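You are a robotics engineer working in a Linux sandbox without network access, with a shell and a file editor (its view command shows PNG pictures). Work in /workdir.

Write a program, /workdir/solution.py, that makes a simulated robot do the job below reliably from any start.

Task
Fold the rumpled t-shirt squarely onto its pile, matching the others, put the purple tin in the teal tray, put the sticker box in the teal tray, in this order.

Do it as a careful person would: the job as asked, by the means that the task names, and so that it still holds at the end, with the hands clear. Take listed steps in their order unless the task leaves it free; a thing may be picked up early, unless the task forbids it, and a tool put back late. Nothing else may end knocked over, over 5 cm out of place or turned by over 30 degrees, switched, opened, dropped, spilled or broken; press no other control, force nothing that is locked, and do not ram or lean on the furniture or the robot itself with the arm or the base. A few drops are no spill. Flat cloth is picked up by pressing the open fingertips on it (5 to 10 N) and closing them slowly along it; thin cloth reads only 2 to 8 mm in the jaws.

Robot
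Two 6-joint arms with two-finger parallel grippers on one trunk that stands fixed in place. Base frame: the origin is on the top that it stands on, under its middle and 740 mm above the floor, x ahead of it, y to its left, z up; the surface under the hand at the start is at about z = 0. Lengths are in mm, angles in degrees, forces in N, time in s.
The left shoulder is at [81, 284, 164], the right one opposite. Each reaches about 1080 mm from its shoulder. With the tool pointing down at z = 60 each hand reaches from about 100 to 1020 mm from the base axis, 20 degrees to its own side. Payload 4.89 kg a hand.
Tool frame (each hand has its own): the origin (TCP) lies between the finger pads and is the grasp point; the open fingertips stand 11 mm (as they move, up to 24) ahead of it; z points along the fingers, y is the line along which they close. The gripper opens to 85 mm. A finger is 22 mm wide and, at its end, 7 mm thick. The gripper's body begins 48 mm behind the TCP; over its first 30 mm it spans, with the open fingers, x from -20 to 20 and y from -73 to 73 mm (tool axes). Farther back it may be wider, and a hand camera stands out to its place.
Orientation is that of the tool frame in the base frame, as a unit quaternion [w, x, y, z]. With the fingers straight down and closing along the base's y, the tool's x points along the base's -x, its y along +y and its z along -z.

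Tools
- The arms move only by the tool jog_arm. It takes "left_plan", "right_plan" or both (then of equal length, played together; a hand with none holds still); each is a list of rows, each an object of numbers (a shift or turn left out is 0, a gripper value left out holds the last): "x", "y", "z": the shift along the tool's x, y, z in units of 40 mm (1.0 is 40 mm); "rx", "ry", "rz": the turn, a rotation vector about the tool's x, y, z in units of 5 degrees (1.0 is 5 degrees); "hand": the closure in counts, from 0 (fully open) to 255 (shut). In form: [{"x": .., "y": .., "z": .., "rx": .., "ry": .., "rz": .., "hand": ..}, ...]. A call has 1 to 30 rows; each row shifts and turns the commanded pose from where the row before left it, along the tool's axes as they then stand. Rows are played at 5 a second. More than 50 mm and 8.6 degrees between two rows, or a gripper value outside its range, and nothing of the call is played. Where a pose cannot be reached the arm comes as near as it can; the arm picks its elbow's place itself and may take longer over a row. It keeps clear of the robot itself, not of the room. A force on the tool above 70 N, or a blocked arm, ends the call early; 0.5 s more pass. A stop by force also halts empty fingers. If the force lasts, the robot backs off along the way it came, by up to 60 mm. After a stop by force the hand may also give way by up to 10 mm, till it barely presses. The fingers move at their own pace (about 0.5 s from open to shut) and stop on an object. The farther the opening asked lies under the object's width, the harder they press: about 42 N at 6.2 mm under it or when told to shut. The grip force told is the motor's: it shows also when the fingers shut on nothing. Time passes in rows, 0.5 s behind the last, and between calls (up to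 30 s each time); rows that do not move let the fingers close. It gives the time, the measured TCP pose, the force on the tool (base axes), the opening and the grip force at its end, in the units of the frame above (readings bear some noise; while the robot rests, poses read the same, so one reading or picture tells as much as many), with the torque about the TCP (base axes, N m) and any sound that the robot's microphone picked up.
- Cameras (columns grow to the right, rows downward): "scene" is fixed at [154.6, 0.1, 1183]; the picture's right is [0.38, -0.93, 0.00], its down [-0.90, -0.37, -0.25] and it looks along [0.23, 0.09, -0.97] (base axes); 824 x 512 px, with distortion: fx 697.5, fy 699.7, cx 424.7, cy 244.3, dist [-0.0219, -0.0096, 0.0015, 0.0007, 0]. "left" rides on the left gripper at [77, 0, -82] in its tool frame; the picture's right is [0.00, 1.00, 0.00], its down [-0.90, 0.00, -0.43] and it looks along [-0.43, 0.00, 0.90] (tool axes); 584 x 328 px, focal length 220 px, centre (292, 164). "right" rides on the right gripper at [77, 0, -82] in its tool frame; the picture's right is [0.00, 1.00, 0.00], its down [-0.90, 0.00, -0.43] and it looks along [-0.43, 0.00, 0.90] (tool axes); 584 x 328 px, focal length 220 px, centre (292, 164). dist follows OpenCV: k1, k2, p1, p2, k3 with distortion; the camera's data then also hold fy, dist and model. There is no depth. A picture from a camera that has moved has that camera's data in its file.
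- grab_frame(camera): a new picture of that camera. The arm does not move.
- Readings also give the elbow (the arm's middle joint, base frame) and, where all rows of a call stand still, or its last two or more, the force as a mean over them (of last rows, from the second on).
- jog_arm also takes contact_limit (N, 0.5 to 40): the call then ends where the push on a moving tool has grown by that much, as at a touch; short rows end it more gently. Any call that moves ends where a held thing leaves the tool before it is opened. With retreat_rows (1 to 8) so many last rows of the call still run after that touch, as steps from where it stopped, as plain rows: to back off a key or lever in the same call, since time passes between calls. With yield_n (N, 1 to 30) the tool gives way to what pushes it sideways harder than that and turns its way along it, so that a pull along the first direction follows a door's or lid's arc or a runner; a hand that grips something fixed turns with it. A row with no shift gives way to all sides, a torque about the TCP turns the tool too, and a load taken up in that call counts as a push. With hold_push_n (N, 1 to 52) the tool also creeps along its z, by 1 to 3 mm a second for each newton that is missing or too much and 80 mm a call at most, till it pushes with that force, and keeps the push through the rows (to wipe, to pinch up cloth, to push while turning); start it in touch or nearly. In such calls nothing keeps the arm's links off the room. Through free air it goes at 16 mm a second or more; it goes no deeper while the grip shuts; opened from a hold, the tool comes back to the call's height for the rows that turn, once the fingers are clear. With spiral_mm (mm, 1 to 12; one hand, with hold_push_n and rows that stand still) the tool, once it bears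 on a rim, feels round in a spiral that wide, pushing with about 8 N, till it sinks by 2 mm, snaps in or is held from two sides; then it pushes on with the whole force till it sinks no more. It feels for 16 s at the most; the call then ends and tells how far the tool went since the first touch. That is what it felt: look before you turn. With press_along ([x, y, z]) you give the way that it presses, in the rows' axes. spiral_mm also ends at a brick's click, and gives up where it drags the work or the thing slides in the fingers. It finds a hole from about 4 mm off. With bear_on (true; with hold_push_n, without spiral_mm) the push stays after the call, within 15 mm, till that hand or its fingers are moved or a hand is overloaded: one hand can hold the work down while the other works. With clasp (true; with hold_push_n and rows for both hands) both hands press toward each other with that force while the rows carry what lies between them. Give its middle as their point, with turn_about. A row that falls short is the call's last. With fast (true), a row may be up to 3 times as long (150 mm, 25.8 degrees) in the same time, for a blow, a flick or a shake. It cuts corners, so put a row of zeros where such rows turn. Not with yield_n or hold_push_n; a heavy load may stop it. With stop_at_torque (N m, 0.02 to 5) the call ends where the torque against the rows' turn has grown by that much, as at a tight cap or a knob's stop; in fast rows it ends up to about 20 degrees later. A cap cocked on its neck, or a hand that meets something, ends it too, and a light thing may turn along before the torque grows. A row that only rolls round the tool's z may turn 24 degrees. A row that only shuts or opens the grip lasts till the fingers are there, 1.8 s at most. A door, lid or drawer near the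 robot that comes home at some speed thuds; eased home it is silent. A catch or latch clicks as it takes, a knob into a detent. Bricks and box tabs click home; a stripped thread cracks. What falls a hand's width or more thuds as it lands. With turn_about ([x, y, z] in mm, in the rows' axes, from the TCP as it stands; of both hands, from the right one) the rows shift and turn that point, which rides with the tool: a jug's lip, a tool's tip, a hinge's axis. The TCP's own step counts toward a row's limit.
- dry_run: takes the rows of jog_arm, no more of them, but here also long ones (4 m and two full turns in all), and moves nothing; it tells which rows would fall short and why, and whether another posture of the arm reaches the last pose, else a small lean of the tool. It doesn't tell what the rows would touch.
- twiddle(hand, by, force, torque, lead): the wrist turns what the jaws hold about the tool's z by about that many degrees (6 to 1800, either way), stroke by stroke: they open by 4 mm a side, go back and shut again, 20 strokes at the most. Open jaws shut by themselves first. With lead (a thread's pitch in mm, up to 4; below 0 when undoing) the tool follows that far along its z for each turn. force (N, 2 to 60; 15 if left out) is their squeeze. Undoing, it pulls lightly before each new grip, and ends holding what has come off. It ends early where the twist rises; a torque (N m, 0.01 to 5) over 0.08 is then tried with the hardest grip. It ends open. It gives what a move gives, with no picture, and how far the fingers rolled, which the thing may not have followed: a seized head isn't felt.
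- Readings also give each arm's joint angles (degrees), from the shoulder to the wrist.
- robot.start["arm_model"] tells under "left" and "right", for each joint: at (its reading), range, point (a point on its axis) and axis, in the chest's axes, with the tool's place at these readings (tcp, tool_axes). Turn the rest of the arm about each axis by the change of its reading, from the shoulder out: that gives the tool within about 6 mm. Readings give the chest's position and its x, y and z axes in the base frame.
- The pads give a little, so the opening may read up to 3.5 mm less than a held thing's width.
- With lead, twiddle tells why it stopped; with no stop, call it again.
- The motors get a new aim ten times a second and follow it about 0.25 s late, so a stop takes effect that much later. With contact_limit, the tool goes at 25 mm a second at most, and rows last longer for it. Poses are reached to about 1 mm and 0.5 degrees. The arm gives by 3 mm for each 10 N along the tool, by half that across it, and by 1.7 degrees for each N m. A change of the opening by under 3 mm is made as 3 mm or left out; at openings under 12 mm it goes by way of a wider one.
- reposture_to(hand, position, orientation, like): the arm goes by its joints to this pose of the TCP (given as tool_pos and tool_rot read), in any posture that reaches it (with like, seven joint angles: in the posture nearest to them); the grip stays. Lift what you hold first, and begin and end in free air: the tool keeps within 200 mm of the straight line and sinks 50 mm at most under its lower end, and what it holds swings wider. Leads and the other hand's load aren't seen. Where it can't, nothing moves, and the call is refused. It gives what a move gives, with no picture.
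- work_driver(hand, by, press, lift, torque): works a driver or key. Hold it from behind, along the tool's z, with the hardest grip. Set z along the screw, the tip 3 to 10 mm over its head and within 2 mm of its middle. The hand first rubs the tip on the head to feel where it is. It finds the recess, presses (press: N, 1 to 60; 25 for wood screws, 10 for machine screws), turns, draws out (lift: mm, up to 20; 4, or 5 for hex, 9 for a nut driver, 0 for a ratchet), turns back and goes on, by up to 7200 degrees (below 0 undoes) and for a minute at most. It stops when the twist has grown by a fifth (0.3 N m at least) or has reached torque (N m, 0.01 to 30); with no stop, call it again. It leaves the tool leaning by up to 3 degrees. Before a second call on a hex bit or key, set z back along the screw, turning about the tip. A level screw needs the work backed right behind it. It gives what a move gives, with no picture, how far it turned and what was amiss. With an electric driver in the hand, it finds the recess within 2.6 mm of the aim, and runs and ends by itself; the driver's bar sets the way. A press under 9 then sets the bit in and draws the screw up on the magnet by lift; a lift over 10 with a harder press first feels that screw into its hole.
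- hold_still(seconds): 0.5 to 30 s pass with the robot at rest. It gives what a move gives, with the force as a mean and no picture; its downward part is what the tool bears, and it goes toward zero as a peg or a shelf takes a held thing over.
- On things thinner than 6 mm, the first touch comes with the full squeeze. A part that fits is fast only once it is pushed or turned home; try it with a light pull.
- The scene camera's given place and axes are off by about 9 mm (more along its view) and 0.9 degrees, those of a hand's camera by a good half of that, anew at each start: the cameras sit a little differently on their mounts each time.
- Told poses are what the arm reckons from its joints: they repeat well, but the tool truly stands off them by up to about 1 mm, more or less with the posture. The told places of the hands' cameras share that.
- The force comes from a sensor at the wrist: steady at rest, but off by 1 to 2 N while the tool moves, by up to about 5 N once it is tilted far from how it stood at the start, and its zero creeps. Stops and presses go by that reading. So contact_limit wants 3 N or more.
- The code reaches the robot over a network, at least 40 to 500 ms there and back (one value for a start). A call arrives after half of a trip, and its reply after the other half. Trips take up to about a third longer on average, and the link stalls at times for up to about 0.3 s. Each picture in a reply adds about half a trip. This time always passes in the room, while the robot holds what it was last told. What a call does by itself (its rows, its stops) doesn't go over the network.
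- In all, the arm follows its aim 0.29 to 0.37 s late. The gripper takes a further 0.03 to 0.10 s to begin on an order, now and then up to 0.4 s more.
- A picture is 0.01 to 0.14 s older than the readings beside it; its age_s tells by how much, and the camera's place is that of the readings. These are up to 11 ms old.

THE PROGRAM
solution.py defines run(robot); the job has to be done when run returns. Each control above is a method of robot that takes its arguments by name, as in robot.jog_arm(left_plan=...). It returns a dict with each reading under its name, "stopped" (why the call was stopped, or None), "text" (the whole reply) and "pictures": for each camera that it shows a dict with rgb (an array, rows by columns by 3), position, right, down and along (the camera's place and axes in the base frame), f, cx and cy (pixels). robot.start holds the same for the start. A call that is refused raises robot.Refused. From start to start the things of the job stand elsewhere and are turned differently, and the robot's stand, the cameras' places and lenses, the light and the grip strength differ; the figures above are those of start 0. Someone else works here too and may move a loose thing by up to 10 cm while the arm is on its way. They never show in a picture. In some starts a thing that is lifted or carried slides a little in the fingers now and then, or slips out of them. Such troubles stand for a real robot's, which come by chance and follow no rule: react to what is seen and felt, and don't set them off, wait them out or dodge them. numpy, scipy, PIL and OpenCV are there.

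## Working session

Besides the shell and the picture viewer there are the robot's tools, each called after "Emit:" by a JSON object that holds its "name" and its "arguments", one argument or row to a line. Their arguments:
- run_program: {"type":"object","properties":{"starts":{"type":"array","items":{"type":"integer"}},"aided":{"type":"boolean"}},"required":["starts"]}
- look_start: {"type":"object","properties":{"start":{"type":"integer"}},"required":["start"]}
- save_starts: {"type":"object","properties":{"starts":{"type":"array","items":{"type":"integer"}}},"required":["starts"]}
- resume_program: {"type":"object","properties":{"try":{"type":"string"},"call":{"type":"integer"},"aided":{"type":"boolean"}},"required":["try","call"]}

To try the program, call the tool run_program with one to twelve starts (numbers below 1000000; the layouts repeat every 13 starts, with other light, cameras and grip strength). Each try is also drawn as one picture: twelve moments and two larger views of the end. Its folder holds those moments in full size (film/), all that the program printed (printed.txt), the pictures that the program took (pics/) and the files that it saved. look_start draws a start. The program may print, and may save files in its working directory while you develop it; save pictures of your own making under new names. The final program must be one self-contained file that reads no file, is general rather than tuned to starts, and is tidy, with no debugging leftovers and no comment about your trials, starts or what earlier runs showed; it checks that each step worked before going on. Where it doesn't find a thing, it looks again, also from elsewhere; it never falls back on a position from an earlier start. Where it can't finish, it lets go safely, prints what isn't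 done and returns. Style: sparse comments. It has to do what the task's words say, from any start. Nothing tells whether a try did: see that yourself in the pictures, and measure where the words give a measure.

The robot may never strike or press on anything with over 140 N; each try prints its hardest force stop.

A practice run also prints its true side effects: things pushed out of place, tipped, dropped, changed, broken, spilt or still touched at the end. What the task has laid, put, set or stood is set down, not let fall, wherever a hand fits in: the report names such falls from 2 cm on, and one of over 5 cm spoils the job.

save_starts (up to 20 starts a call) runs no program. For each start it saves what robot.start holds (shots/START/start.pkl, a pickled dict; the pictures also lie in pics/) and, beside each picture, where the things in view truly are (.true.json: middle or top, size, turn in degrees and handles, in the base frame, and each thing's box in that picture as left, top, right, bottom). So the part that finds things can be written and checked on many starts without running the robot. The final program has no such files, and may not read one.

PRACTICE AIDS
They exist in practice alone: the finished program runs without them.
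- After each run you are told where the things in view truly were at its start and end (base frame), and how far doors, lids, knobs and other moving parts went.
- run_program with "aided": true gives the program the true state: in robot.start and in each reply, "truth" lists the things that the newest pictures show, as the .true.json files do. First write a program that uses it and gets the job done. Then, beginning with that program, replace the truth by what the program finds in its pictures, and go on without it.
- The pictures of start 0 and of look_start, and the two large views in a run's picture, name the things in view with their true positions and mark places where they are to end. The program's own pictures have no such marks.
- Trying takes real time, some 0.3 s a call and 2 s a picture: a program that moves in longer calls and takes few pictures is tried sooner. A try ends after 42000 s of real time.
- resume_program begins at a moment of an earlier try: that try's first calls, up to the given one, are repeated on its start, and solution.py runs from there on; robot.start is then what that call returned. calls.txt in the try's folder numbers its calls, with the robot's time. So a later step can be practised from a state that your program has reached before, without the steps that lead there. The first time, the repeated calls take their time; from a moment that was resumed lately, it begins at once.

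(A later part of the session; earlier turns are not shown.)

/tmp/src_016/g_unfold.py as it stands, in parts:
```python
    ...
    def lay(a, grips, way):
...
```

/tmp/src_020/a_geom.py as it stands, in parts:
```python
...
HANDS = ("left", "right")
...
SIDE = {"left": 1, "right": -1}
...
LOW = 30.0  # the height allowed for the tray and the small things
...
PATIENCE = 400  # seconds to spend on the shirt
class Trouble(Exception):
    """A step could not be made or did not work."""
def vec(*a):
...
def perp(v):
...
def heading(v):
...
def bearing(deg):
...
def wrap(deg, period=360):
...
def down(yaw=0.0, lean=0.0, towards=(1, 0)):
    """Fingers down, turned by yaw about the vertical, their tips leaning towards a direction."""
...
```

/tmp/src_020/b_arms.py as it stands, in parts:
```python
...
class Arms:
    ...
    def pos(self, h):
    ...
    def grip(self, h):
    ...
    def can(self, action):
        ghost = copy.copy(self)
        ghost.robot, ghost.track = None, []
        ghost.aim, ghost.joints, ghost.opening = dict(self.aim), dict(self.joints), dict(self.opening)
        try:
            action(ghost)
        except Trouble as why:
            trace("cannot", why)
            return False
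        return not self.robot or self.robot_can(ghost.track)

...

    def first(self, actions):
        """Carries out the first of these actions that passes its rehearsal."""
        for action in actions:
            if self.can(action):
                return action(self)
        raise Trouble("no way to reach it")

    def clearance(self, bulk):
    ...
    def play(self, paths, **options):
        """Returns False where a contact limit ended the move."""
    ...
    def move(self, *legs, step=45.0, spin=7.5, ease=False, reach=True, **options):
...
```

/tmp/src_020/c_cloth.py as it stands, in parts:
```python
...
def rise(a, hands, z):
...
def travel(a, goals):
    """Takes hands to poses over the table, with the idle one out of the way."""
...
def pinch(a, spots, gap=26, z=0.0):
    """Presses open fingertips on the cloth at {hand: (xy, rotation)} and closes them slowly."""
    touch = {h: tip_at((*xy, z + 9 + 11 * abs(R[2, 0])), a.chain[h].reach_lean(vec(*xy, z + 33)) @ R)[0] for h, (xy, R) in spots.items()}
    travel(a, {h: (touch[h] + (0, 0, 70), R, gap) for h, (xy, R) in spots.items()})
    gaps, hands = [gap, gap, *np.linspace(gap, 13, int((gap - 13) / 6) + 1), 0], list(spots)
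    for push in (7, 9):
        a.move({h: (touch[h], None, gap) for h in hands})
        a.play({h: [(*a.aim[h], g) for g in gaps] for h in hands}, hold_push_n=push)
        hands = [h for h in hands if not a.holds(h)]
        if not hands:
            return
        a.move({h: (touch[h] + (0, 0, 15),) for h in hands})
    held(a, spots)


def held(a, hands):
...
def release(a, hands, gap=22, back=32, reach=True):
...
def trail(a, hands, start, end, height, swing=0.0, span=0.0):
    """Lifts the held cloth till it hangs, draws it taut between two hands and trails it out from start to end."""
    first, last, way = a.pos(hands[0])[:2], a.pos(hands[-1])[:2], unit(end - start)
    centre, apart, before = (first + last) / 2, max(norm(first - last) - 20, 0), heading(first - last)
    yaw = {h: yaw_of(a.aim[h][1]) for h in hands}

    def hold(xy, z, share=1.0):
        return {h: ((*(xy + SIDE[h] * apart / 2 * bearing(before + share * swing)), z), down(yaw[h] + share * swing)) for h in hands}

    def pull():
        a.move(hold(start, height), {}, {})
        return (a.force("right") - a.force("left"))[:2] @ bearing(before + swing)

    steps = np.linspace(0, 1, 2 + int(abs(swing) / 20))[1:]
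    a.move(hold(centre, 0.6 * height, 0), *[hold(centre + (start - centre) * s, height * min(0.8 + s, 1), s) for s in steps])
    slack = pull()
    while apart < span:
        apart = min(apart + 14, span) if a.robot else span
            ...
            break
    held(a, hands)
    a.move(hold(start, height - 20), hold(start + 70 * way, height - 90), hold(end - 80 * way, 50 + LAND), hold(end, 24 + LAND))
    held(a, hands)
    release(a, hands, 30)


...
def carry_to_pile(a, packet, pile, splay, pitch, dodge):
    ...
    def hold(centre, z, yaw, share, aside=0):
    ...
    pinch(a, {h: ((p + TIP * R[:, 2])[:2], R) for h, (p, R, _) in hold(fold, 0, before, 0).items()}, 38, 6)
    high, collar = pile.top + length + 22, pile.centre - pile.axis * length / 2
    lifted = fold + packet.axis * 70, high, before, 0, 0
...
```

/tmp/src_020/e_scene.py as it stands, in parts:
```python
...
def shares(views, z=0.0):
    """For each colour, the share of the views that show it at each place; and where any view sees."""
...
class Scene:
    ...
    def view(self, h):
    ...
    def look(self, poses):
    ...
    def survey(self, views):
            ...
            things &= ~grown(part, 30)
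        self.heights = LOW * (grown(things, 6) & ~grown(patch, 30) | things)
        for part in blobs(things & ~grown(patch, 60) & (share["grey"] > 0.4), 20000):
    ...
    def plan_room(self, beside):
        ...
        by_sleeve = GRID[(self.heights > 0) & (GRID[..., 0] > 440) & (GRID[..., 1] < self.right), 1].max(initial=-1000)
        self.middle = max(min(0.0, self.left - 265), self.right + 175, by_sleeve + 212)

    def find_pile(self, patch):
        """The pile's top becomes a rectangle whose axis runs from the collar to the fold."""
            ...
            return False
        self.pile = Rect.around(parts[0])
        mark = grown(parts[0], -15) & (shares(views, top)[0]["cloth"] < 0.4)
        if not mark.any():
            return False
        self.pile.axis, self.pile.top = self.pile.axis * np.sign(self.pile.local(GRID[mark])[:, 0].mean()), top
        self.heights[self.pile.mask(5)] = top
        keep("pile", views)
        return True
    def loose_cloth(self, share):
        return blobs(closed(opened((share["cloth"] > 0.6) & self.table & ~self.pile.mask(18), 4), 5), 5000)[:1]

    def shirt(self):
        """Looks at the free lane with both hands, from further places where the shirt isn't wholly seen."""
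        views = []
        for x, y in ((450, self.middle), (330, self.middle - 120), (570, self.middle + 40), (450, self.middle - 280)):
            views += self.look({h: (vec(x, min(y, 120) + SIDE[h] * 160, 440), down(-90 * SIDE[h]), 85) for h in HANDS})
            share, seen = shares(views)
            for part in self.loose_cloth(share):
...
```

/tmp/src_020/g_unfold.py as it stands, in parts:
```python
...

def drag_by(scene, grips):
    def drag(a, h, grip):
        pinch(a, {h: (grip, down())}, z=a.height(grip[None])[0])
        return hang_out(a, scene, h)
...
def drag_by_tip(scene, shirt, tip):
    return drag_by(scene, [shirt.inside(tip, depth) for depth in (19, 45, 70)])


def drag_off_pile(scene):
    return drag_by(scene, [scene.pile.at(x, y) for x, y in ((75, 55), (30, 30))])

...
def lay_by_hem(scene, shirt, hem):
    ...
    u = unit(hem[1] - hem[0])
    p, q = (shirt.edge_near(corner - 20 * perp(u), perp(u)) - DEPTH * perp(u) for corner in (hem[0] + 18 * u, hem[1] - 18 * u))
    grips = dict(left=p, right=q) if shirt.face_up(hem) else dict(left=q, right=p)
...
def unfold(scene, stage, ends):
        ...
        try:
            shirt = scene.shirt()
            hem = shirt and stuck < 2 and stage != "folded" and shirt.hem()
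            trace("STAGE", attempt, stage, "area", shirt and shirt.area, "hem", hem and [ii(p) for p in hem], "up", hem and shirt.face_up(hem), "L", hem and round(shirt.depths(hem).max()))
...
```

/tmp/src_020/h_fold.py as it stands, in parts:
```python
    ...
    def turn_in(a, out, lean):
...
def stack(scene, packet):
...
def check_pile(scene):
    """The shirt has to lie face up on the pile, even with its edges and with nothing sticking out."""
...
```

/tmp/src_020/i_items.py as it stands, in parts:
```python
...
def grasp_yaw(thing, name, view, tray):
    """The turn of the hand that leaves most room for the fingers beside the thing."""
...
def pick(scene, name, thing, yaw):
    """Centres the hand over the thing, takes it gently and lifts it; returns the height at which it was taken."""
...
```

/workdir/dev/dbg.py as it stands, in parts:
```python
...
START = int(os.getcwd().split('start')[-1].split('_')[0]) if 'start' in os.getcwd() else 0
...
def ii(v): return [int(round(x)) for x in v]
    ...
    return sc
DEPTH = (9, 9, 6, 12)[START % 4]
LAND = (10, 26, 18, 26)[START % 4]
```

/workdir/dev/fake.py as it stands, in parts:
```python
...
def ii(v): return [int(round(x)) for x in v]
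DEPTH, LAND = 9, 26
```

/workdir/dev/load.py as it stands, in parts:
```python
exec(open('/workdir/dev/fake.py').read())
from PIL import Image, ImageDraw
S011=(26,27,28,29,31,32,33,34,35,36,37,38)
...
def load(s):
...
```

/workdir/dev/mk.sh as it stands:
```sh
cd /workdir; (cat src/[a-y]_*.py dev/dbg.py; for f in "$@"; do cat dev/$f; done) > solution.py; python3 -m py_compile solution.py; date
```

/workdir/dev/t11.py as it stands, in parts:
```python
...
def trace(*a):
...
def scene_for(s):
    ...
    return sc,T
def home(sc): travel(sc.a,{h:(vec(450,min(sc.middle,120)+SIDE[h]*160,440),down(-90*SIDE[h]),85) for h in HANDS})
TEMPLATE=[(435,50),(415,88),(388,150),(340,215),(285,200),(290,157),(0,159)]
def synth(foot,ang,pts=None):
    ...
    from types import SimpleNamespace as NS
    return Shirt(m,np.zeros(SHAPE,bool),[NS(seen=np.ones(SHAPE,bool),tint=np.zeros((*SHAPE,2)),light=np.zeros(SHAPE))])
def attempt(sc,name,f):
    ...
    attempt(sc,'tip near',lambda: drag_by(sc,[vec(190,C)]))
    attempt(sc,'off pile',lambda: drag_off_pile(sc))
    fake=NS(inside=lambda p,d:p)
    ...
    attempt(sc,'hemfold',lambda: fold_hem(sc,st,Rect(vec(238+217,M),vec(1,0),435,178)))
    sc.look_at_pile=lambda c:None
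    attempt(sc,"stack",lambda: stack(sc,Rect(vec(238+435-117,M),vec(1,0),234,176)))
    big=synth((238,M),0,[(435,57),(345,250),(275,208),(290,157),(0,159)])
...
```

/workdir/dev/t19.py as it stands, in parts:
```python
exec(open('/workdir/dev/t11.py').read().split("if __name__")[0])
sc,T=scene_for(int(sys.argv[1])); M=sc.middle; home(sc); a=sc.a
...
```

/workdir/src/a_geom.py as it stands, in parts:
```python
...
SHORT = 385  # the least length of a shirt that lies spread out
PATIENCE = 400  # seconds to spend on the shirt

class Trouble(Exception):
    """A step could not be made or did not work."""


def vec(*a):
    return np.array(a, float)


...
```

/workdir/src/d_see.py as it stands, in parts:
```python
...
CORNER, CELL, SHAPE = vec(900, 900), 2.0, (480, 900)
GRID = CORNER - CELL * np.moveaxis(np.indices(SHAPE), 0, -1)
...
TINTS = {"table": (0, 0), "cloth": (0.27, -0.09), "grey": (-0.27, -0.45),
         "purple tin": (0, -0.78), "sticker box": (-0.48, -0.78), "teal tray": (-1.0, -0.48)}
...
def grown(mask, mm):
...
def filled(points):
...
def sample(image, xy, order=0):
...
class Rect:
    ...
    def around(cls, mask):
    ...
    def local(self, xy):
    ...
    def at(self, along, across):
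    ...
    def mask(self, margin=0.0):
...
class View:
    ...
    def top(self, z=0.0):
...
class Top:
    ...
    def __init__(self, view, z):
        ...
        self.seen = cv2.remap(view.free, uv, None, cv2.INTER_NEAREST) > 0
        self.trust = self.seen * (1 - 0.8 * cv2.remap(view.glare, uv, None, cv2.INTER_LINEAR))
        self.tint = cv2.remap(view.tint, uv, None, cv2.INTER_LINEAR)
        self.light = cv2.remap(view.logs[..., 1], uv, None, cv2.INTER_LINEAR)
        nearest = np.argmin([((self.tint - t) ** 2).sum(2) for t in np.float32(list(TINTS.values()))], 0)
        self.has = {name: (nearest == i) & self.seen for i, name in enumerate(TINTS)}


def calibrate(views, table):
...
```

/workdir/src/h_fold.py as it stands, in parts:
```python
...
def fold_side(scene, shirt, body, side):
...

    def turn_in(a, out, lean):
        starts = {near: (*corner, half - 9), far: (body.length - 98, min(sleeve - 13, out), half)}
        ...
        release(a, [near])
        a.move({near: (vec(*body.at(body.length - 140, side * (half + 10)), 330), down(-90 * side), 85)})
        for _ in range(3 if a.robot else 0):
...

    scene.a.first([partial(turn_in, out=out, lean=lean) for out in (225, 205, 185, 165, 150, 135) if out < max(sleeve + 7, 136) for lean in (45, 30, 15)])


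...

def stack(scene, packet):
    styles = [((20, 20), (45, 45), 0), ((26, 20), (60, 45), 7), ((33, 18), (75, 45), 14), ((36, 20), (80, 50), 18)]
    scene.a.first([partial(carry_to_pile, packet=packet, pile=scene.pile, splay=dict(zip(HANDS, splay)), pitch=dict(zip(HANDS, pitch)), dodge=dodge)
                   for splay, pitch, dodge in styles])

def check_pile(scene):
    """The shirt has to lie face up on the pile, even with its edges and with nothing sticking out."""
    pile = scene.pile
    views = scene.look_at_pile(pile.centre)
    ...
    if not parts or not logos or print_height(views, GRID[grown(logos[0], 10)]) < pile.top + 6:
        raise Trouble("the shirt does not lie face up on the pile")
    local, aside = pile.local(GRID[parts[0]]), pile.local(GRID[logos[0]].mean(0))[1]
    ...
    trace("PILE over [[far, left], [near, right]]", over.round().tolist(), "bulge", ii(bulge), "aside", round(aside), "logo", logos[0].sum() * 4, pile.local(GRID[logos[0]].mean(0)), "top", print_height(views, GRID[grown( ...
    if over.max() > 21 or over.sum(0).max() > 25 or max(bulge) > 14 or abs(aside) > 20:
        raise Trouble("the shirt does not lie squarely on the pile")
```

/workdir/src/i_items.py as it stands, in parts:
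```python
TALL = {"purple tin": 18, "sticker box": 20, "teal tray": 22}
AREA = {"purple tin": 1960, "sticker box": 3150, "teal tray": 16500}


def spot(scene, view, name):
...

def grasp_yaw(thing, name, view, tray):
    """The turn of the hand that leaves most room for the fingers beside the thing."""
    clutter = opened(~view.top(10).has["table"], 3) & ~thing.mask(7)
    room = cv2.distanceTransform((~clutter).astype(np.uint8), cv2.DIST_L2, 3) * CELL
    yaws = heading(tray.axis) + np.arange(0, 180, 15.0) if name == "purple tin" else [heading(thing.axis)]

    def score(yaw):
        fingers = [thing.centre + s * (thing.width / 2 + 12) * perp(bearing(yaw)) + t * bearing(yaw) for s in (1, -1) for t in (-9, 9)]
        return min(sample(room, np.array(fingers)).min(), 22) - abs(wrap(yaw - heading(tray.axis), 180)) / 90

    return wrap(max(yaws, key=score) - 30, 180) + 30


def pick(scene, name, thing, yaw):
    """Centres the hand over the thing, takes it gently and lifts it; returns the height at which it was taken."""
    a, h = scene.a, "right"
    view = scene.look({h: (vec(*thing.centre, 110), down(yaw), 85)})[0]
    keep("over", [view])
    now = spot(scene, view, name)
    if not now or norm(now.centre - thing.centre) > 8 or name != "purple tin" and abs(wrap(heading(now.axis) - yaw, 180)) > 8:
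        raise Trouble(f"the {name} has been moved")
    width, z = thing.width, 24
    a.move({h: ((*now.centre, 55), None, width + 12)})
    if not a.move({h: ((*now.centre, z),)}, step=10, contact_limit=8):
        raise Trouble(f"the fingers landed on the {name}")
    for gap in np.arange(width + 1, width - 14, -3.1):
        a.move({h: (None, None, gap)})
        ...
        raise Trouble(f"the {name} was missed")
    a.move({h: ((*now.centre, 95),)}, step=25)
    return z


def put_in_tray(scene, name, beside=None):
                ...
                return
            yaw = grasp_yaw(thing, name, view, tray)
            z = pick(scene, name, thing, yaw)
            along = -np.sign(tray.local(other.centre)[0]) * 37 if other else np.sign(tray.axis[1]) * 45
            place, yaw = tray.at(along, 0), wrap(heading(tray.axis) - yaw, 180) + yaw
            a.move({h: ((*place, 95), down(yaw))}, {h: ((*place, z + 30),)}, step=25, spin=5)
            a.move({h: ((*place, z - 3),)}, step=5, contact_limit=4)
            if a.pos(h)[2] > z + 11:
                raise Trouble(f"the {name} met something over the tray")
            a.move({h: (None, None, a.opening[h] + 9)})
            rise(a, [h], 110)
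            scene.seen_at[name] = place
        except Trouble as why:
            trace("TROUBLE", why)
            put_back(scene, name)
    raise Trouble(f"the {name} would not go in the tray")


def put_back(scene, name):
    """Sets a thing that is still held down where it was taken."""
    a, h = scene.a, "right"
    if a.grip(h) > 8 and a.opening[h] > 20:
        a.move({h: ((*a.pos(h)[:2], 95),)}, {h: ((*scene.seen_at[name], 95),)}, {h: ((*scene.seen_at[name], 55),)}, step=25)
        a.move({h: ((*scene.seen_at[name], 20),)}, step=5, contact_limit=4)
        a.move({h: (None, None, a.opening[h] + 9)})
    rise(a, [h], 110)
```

```bash
cd /workdir; python3 - <<'E'
def edit(p,*pairs):
    s=open(p).read()
    for a,b in pairs:
        assert s.count(a)==1,(p,a,s.count(a))
        s=s.replace(a,b)
    open(p,'w').write(s)

edit('src/a_geom.py',('''    """A step could not be made or did not work."""
''','''    """A step could not be made or did not work."""


class Missed(Trouble):
    """A pinch failed and left the cloth as it lay."""
'''),('PATIENCE = 400','PATIENCE = 900'))

edit('src/b_arms.py',('''    def first(self, actions):
        """Carries out the first of these actions that passes its rehearsal."""
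        for action in actions:
            if self.can(action):
                return action(self)
        raise Trouble("no way to reach it")
''','''    def choose(self, actions):
        """The first of these actions that passes its rehearsal."""
        for action in actions:
            if self.can(action):
                return action
        raise Trouble("no way to reach it")

    def first(self, actions):
        return self.choose(actions)(self)
'''))

edit('src/c_cloth.py',('''        a.move({h: (touch[h], None, gap) for h in hands})
        a.play(''','''        a.move({h: (touch[h] + (0, 0, 20), None, gap) for h in hands})
        if not a.move({h: (touch[h],) for h in hands}, step=10, contact_limit=12):
            break
        a.play('''),('''        a.move({h: (touch[h] + (0, 0, 15),) for h in hands})
    held(a, spots)
''','''    release(a, spots, gap)
    raise Missed("the cloth could not be pinched")
'''),('''    a.move(hold(start, height - 20), hold(start + 70 * way, height - 90), hold(end - 80 * way, 50 + LAND), hold(end, 24 + LAND))
    held(a, hands)
''','''    laying = [hold(start, height - 20), hold(start + 70 * way, height - 90), hold(end - 80 * way, 76), hold(end, 50)]
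    apart = max(apart - EASE, 0)  # taut cloth would spring back from the hand that opens first
    a.move(*laying, hold(end, 48))
    held(a, hands)
'''),('''collar = pile.top + length + 22, pile.centre - pile.axis * length / 2''','''collar = pile.top + length + 22, pile.at(-length / 2, 2)'''))

edit('src/d_see.py',('''        self.trust = self.seen * (1 - 0.8 * cv2.remap(view.glare, uv, None, cv2.INTER_LINEAR))
''',''),('''        self.has = {name: (nearest == i) & self.seen for i, name in enumerate(TINTS)}
''','''        self.has = {name: (nearest == i) & self.seen for i, name in enumerate(TINTS)}
        self.trust = self.seen - 0.8 * self.has["table"] * cv2.remap(view.glare, uv, None, cv2.INTER_LINEAR)
'''))

edit('src/e_scene.py',('grown(things, 6) & ~grown(patch, 30)','grown(things, 12) & ~grown(patch, 40)'),
('''        self.pile = Rect.around(parts[0])
        mark = grown(parts[0], -15) & (shares(views, top)[0]["cloth"] < 0.4)
        if not mark.any():
            return False
        self.pile.axis, self.pile.top = self.pile.axis * np.sign(self.pile.local(GRID[mark])[:, 0].mean()), top
''','''        mark = grown(parts[0], -15) & (shares(views, top)[0]["cloth"] < 0.4)
        if not mark.any():
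            return False
        self.pile = Rect.around(parts[0])
        self.pile.axis, self.pile.top = self.pile.axis * np.sign(self.pile.local(GRID[mark])[:, 0].mean()), top
'''),('4), 5), 5000)[:1]','4), 5), 11000)[:1]'),
('''        for x, y in ((450, self.middle), (330, self.middle - 120), (570, self.middle + 40), (450, self.middle - 280)):
            views += self.look({h: (vec(x, min(y, 120) + SIDE[h] * 160, 440), down(-90 * SIDE[h]), 85) for h in HANDS})
''','''        for x, y, half in ((450, 0, 145), (350, -100, 115), (570, 40, 145), (450, -280, 145)):
            views += self.look({h: (vec(x, min(self.middle + y, 120) + SIDE[h] * half, 440), down(-90 * SIDE[h]), 85) for h in HANDS})
'''),('self.right + 175, by_sleeve + 212)','self.right + 172, by_sleeve + 208)'))

edit('src/g_unfold.py',('''def drag_by(scene, grips):
    def drag(a, h, grip):
        pinch(a, {h: (grip, down())}, z=a.height(grip[None])[0])''','''def drag_by(scene, grips, z=0.0):
    def drag(a, h, grip):
        pinch(a, {h: (grip, down())}, z=z)'''),
('for depth in (19, 45, 70)])','for depth in (19, 45, 70, 110)])'),
('''def drag_off_pile(scene):
    return drag_by(scene, [scene.pile.at(x, y) for x, y in ((75, 55), (30, 30))])''','''def drag_off_pile(scene, misses):
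    grips = [scene.pile.at(x, y) for x, y in ((85, 60), (30, 30), (60, -30), (-20, 0))]
    return drag_by(scene, grips[misses % len(grips):], scene.pile.top + 14)'''),
('- DEPTH * perp(u)','- 12 * perp(u)'),
('''            shirt = scene.shirt()
            hem =''','''            shirt = stage != "piled" and scene.shirt()
            hem ='''),('drag_off_pile(scene)\n            elif','drag_off_pile(scene, stuck)\n            elif'))

edit('src/h_fold.py',('''    def turn_in(a, out, lean):''','''    def turn_in(a, out, lean, wide):'''),
('side * (half + 10)), 330)','side * (half + wide)), 330)'),
('''    scene.a.first([partial(turn_in, out=out, lean=lean) for out in (225, 205, 185, 165, 150, 135) if out < max(sleeve + 7, 136) for lean in (45, 30, 15)])
''','''    limit = sleeve + 7
    for _ in range(3):
        action = scene.a.choose([partial(turn_in, out=out, lean=lean, wide=wide) for out in (225, 205, 185, 165, 150, 135) if out < max(limit, 136)
                                 for lean, wide in ((45, 10), (30, 10), (15, 10), (0, 50))])
        try:
            return action(scene.a)
        except Missed:
            limit = action.keywords["out"]
    raise Trouble("the side could not be picked up")
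'''),('''def stack(scene, packet):
''','''def stack(scene, packet):
    scene.find_pile(scene.pile.mask())
'''),('''def check_pile(scene):
    """The shirt has to lie face up on the pile, even with its edges and with nothing sticking out."""''','''def neat_on_pile(scene):
    """Whether the shirt lies face up on the pile, even with its edges and with nothing sticking out."""'''),
('''        raise Trouble("the shirt does not lie face up on the pile")''','''        return False'''),
('''    if over.max() > 21 or over.sum(0).max() > 25 or max(bulge) > 14 or abs(aside) > 20:
        raise Trouble("the shirt does not lie squarely on the pile")
''','''    return np.abs(over).max() < 21 and np.abs(over.sum(0)).max() < 29 and max(bulge) < 11.5 and abs(aside) < 20
'''))

edit('src/y_main.py',('''            check_pile(scene)
            break
''','''            if neat_on_pile(scene):
                break
            if scene.a.last["clock"] > PATIENCE - 200:
                print("Not done: the t-shirt lies on its pile, but not squarely.")
                break
            stage, ends = "piled", []
'''))

edit('src/i_items.py',('''def grasp_yaw(thing, name, view, tray):
    """The turn of the hand that leaves most room for the fingers beside the thing."""''','''def plan_grasp(thing, name, view, tray, tried):
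    """The turn of the hand that leaves most room for the fingers, and the thing's size between them."""'''),
('''    yaws = heading(tray.axis) + np.arange(0, 180, 15.0) if name == "purple tin" else [heading(thing.axis)]

    def score(yaw):
        fingers = [thing.centre + s * (thing.width / 2 + 12) * perp(bearing(yaw)) + t * bearing(yaw) for s in (1, -1) for t in (-9, 9)]
        return min(sample(room, np.array(fingers)).min(), 22) - abs(wrap(yaw - heading(tray.axis), 180)) / 90

    return wrap(max(yaws, key=score) - 30, 180) + 30
''','''    if name == "purple tin":
        grasps = [(heading(tray.axis) + turned, thing.width, abs(turned) / 90) for turned in range(-90, 90, 15)]
    else:
        grasps = [(heading(thing.axis), thing.width, 0), (heading(thing.axis) + 90, thing.length, 5.5)]

    def score(grasp):
        yaw, size, cost = grasp
        fingers = [thing.centre + s * (size / 2 + 10) * perp(bearing(yaw)) + t * bearing(yaw) for s in (1, -1) for t in (-9, 0, 9)]
        return min(sample(room, np.array(fingers)).min(), 16) - cost - 4 * sum(abs(wrap(yaw - old, 180)) < 20 for old in tried)

    yaw, size, _ = max(grasps, key=score)
    return wrap(yaw - 30, 180) + 30, size
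'''),('''def pick(scene, name, thing, yaw):
    """Centres the hand over the thing, takes it gently and lifts it; returns the height at which it was taken."""''','''def pick(scene, name, thing, yaw, size):
    """Centres the hand over the thing, takes it gently and lifts it just clear of the tray."""'''),
('abs(wrap(heading(now.axis) - yaw, 180)) > 8','abs(wrap(heading(now.axis) - heading(thing.axis), 180)) > 8'),
('''    width, z = thing.width, 24
    a.move({h: ((*now.centre, 55), None, width + 12)})
    if not a.move({h: ((*now.centre, z),)}, step=10, contact_limit=8):''','''    a.move({h: ((*now.centre, 55), None, min(size + 10, 85))})
    if not a.move({h: ((*now.centre, GRASP),)}, step=10, contact_limit=8):'''),
('np.arange(width + 1, width - 14, -3.1)','np.arange(size + 1, size - 14, -3.1)'),
('''    a.move({h: ((*now.centre, 95),)}, step=25)
    return z
''','''    a.move({h: ((*now.centre, CARRY),)}, step=20)


def set_down(scene, name, place, yaw=None):
    """Carries the held thing to a place and lets go of it there, unless it meets something on the way down."""
    a, h = scene.a, "right"
    a.move({h: ((*a.pos(h)[:2], CARRY),)}, {h: ((*place, CARRY), None if yaw is None else down(yaw))}, step=25, spin=5)
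    a.move({h: ((*place, GRASP - 6),)}, step=5, contact_limit=4)
    if a.pos(h)[2] > GRASP + 13 and yaw is not None:
        raise Trouble(f"the {name} met something over the tray")
    a.move({h: (None, None, min(a.opening[h] + 9, 85))})
    rise(a, [h], 110)
    scene.seen_at[name] = place
'''),('''    a, h = scene.a, "right"
    for _ in range(7):''','''    a, tried, free = scene.a, [], vec(560, scene.middle)
    for _ in range(9):'''),
('''            yaw = grasp_yaw(thing, name, view, tray)
            z = pick(scene, name, thing, yaw)
            along = -np.sign(tray.local(other.centre)[0]) * 37 if other else np.sign(tray.axis[1]) * 45
            place, yaw = tray.at(along, 0), wrap(heading(tray.axis) - yaw, 180) + yaw
            a.move({h: ((*place, 95), down(yaw))}, {h: ((*place, z + 30),)}, step=25, spin=5)
            a.move({h: ((*place, z - 3),)}, step=5, contact_limit=4)
            if a.pos(h)[2] > z + 11:
                raise Trouble(f"the {name} met something over the tray")
            a.move({h: (None, None, a.opening[h] + 9)})
            rise(a, [h], 110)
            scene.seen_at[name] = place
        except Trouble as why:
            trace("TROUBLE", why)
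            put_back(scene, name)
''','''            yaw, size = plan_grasp(thing, name, view, tray, tried)
            tried.append(yaw)
            pick(scene, name, thing, yaw, size)
            if size > thing.width:  # held by its ends it leaves the fingers no room in the tray
                set_down(scene, name, free)
                tried = []
            else:
                along = -np.sign(tray.local(other.centre)[0]) * 37 if other else np.sign(tray.axis[1]) * 45
                set_down(scene, name, tray.at(along, 0), wrap(heading(tray.axis) - yaw, 180) + yaw)
        except Trouble as why:
            trace("TROUBLE", why)
            if a.grip("right") > 8 and a.opening["right"] > 15:
                set_down(scene, name, free)
            rise(a, ["right"], 110)
'''),('''

def put_back(scene, name):
    """Sets a thing that is still held down where it was taken."""
    a, h = scene.a, "right"
    if a.grip(h) > 8 and a.opening[h] > 20:
        a.move({h: ((*a.pos(h)[:2], 95),)}, {h: ((*scene.seen_at[name], 95),)}, {h: ((*scene.seen_at[name], 55),)}, step=25)
        a.move({h: ((*scene.seen_at[name], 20),)}, step=5, contact_limit=4)
        a.move({h: (None, None, a.opening[h] + 9)})
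    rise(a, [h], 110)
''',''),('''"teal tray": 16500}
''','''"teal tray": 16500}
GRASP, CARRY = 25, 68  # heights of the TCP
'''))
edit('dev/dbg.py',('''DEPTH = (9, 9, 6, 12)[START % 4]
LAND = (10, 26, 18, 26)[START % 4]
''','EASE = 12\n'))
edit('dev/fake.py',('DEPTH, LAND = 9, 26','EASE = 12'))
edit('dev/t11.py',('drag_off_pile(sc)','drag_off_pile(sc,0)'),('SIDE[h]*160','SIDE[h]*145'),("NS(seen=np.ones(SHAPE,bool),","NS(trust=np.ones(SHAPE),"),("    sc.look_at_pile=lambda c:None\n","    sc.find_pile=lambda c:None\n    for x, y, half in ((350, -100, 115), (570, 40, 145), (450, -280, 145)): attempt(sc,f'look{x}',lambda: travel(sc.a,{h: (vec(x, min(M + y, 120) + SIDE[h] * half, 440), down(-90 * SIDE[h]), 85) for h in HANDS}))\n"))
E
cat >> dev/e12.py <<'E'
    scene.heights[scene.heights <= LOW] = 0
    scene.heights[filled(s.points)] = 60
    scene.middle = s.points[:, 1].min() - 75
E
sh dev/mk.sh; (python3 dev/t11.py 26,27,28,29,31,32 > /tmp/a.txt 2>&1 &  python3 dev/t11.py 33,34,35,36,37,38 > /tmp/b.txt 2>&1; wait); cat /tmp/a.txt /tmp/b.txt | cut -c1-330
```

```text
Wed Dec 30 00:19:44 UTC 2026
26 0 lane -168.0 400.0 middle 38.0 38.0 {'purple tin': [601, -253], 'sticker box': [595, -360], 'teal tray': [711, -706]}
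Traceback (most recent call last):
  File "/workdir/dev/t11.py", line 50, in <module>
    sh=synth((400,M+sg*165),-90*sg); sh.face_up=lambda hem: pr
  File "/workdir/dev/t11.py", line 25, in synth
    return Shirt(m,np.zeros(SHAPE,bool),[NS(trust=np.ones(SHAPE),tint=np.zeros((*SHAPE,2)),light=np.zeros(SHAPE))])
  File "/workdir/src/f_shirt.py", line 11, in __init__
    red = mean_of(tops, lambda top: ndi.gaussian_filter(top.tint[..., 0], 1))
  File "/workdir/src/e_scene.py", line 2, in mean_of
    return sum(layer(top) * top.seen for top in tops) / np.maximum(sum(top.seen.astype(np.float32) for top in tops), 1)
           ~~~^^^^^^^^^^^^^^^^^^^^^^^^^^^^^^^^^^^^^^^
  File "/workdir/src/e_scene.py", line 2, in <genexpr>
    return sum(layer(top) * top.seen for top in tops) / np.maximum(sum(top.seen.astype(np.float32) for top in tops), 1)
                            ^^^^^^^^
AttributeError: 'types.SimpleNamespace' object has no attribute 'seen'
33 7 lane -412.0 148.0 middle -117.0 -117.0 {'purple tin': [614, -447], 'sticker box': [582, -563], 'teal tray': [482, -532]}
Traceback (most recent call last):
  File "/workdir/dev/t11.py", line 50, in <module>
    sh=synth((400,M+sg*165),-90*sg); sh.face_up=lambda hem: pr
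  File "/workdir/dev/t11.py", line 25, in synth
    return Shirt(m,np.zeros(SHAPE,bool),[NS(trust=np.ones(SHAPE),tint=np.zeros((*SHAPE,2)),light=np.zeros(SHAPE))])
  File "/workdir/src/f_shirt.py", line 11, in __init__
    red = mean_of(tops, lambda top: ndi.gaussian_filter(top.tint[..., 0], 1))
  File "/workdir/src/e_scene.py", line 2, in mean_of
    return sum(layer(top) * top.seen for top in tops) / np.maximum(sum(top.seen.astype(np.float32) for top in tops), 1)
           ~~~^^^^^^^^^^^^^^^^^^^^^^^^^^^^^^^^^^^^^^^
  File "/workdir/src/e_scene.py", line 2, in <genexpr>
    return sum(layer(top) * top.seen for top in tops) / np.maximum(sum(top.seen.astype(np.float32) for top in tops), 1)
                            ^^^^^^^^
AttributeError: 'types.SimpleNamespace' object has no attribute 'seen'
```

```bash
cd /workdir; python3 - <<'E'
p='src/e_scene.py'; s=open(p).read()
a='''    return sum(layer(top) * top.seen for top in tops) / np.maximum(sum(top.seen.astype(np.float32) for top in tops), 1)'''
assert a in s
s=s.replace(a,'''    return sum(layer(top) * top.trust for top in tops) / np.maximum(sum(top.trust for top in tops), 0.01)''')
open(p,'w').write(s)
E
cat > dev/t30.py <<'E'
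exec(open('/workdir/dev/t11.py').read().split("if __name__")[0])
T=[]
for s in S011:
    sc,Tr=scene_for(s); V,_=load(s); sh,seen=shares(V[:8])
    im=np.zeros(SHAPE+(3,),np.uint8); im[...,0]=sh['cloth']*255; im[...,1]=sh['table']*160; im[...,2]=sh['teal tray']*255
    im[sc.table&~grown(sc.table,-4)]=255; m=sc.heights>0; im[m&~grown(m,-4)]=(255,255,0)
    T.append(cv2.resize(im,(600,320),interpolation=cv2.INTER_AREA)); print(s,sc.right,sc.left,sc.middle,sc.far,{k:ii(v) for k,v in sc.seen_at.items()})
Image.fromarray(np.vstack([np.hstack(T[i:i+3]) for i in range(0,12,3)])).save('/workdir/pics/v.png')
E
python3 dev/t30.py; grep -h SCENE runs/0{19,20}*/log.txt | sed 's/array//g; s/\.[0-9]*//g' | cut -c1-200
```

```text
26 -168.0 400.0 38.0 766.0 {'purple tin': [601, -253], 'sticker box': [595, -360], 'teal tray': [711, -706]}
27 -120.0 362.0 52.0 744.0 {'purple tin': [585, -267], 'sticker box': [574, -360], 'teal tray': [481, -311]}
28 -150.0 394.0 56.0 774.0 {'purple tin': [397, 869], 'sticker box': [586, -303], 'teal tray': [481, -269]}
29 -102.0 348.0 70.0 796.0 {'purple tin': [603, -262], 'sticker box': [591, -366], 'teal tray': [485, -290]}
31 -118.0 338.0 54.0 828.0 {'purple tin': [617, -246], 'sticker box': [592, -343], 'teal tray': [477, -313]}
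32 -414.0 136.0 -129.0 776.0 {'purple tin': [351, 821], 'sticker box': [608, -554], 'teal tray': [483, -521]}
33 -412.0 148.0 -117.0 792.0 {'purple tin': [614, -447], 'sticker box': [582, -563], 'teal tray': [482, -532]}
34 -162.0 414.0 44.0 752.0 {'purple tin': [582, -224], 'sticker box': [580, -311], 'teal tray': [484, -266]}
35 -40.0 396.0 132.0 750.0 {'purple tin': [608, -188], 'sticker box': [601, -313], 'teal tray': [480, -173]}
36 -164.0 318.0 8.0 792.0 {'purple tin': [590, -235], 'sticker box': [602, -351], 'teal tray': [475, -314]}
37 -134.0 398.0 42.0 780.0 {'purple tin': [579, -201], 'sticker box': [607, -318], 'teal tray': [717, -689]}
38 -122.0 392.0 50.0 766.0 {'purple tin': [588, -226], 'sticker box': [557, -353], 'teal tray': [455, -326]}
SCENE [ 270  -265] -8 225 181 48 lane -136 370 44 {'purple tin': ([ 589, -263]), 'sticker box': ([ 579, -356]), 'teal tray': ([ 486, -311])}
SCENE [ 274  -276] 7 225 181 48 lane -160 404 20 {'purple tin': ([ 595, -183]), 'sticker box': ([ 586, -302]), 'teal tray': ([ 483, -266])}
SCENE [ 269 -224] -3 224 181 48 lane -102 360 78 {'purple tin': ([ 604, -258 ]), 'sticker box': ([ 592, -361]), 'teal tray': ([ 486, -288])}
SCENE [ 273 -249] 6 224 183 46 lane -134 406 46 {'purple tin': ([ 612, -236 ]), 'sticker box': ([ 579, -357]), 'teal tray': ([ 483, -318])}
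SCENE [ 264 -239] -3 224 182 48 lane -116 346 64 {'purple tin': ([ 615, -247]), 'sticker box': ([ 591, -344]), 'teal tray': ([ 476, -311])}
SCENE [ 284 -553] 2 224 181 48 lane -424 148 -117 {'purple tin': ([ 584, -451 ]), 'sticker box': ([ 605, -552]), 'teal tray': ([ 481, -526])}
SCENE [ 262 -565] -4 227 182 46 lane -426 166 -99 {'purple tin': ([ 611, -445 ]), 'sticker box': ([ 578, -561]), 'teal tray': ([ 479, -528])}
SCENE [ 279 -309] 7 224 181 48 lane -174 424 6 {'purple tin': ([ 580, -223]), 'sticker box': ([ 577, -311]), 'teal tray': ([ 481, -269])}
SCENE [ 251 -181 ] -17 221 184 48 lane -40 410 140 {'purple tin': ([ 607, -184]), 'sticker box': ([ 602, -311 ]), 'teal tray': ([ 480, -173])}
SCENE [ 270 -276] 3 226 180 46 lane -168 326 12 {'purple tin': ([ 590, -231]), 'sticker box': ([ 602, -346]), 'teal tray': ([ 476, -311])}
SCENE [ 262 -255] -2 226 180 46 lane -132 410 48 {'purple tin': ([ 578, -202        ]), 'sticker box': ([ 606, -317]), 'teal tray': ([ 476, -280])}
SCENE [ 239 -240] -3 226 183 48 lane -118 406 62 {'purple tin': ([ 587 , -230]), 'sticker box': ([ 553, -354]), 'teal tray': ([ 453, -328])}
SCENE [ 262 -289] 6 224 178 48 lane -174 406 36 {'purple tin': ([ 601, -252]), 'sticker box': ([ 597, -359]), 'teal tray': ([ 483, -272])}
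SCENE [ 266 -270] -9 225 183 46 lane -128 366 47 {'purple tin': ([ 587, -268 ]), 'sticker box': ([ 576, -362]), 'teal tray': ([ 482, -311])}
SCENE [ 273  -278] 6 225 181 48 lane -158 400 52 {'purple tin': ([ 593, -185]), 'sticker box': ([ 584, -303]), 'teal tray': ([ 480 , -269])}
SCENE [ 267 -224] -2 225 180 48 lane -102 354 73 {'purple tin': ([ 602, -261]), 'sticker box': ([ 589, -365]), 'teal tray': ([ 484, -290])}
SCENE [ 272 -245] 7 225 180 48 lane -136 402 39 {'purple tin': ([ 612, -235]), 'sticker box': ([ 576, -352]), 'teal tray': ([ 482, -314])}
SCENE [ 264  -238] -3 224 182 46 lane -110 342 65 {'purple tin': ([ 616, -244]), 'sticker box': ([ 593, -343]), 'teal tray': ([ 477, -313])}
SCENE [ 286 -553] 3 226 181 48 lane -418 144 -121 {'purple tin': ([ 585 , -449]), 'sticker box': ([ 608, -550]), 'teal tray': ([ 482, -519])}
SCENE [ 264 -564] -4 227 181 48 lane -420 156 -109 {'purple tin': ([ 615, -446]), 'sticker box': ([ 582, -563]), 'teal tray': ([ 482, -550 ])}
SCENE [ 281 -310] 6 224 182 48 lane -168 418 42 {'purple tin': ([ 581, -219]), 'sticker box': ([ 579, -308]), 'teal tray': ([ 483, -267])}
SCENE [ 251 -183] -18 223 184 48 lane -34 402 141 {'purple tin': ([ 607, -184]), 'sticker box': ([ 602 , -309]), 'teal tray': ([ 480, -173 ])}
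SCENE [ 272 -278] 3 225 180 48 lane -166 322 9 {'purple tin': ([ 591, -232]), 'sticker box': ([ 604, -347]), 'teal tray': ([ 478 , -315])}
SCENE [ 264 -256] -2 226 181 46 lane -130 404 45 {'purple tin': ([ 581, -199]), 'sticker box': ([ 610 , -315]), 'teal tray': ([ 480, -278])}
```

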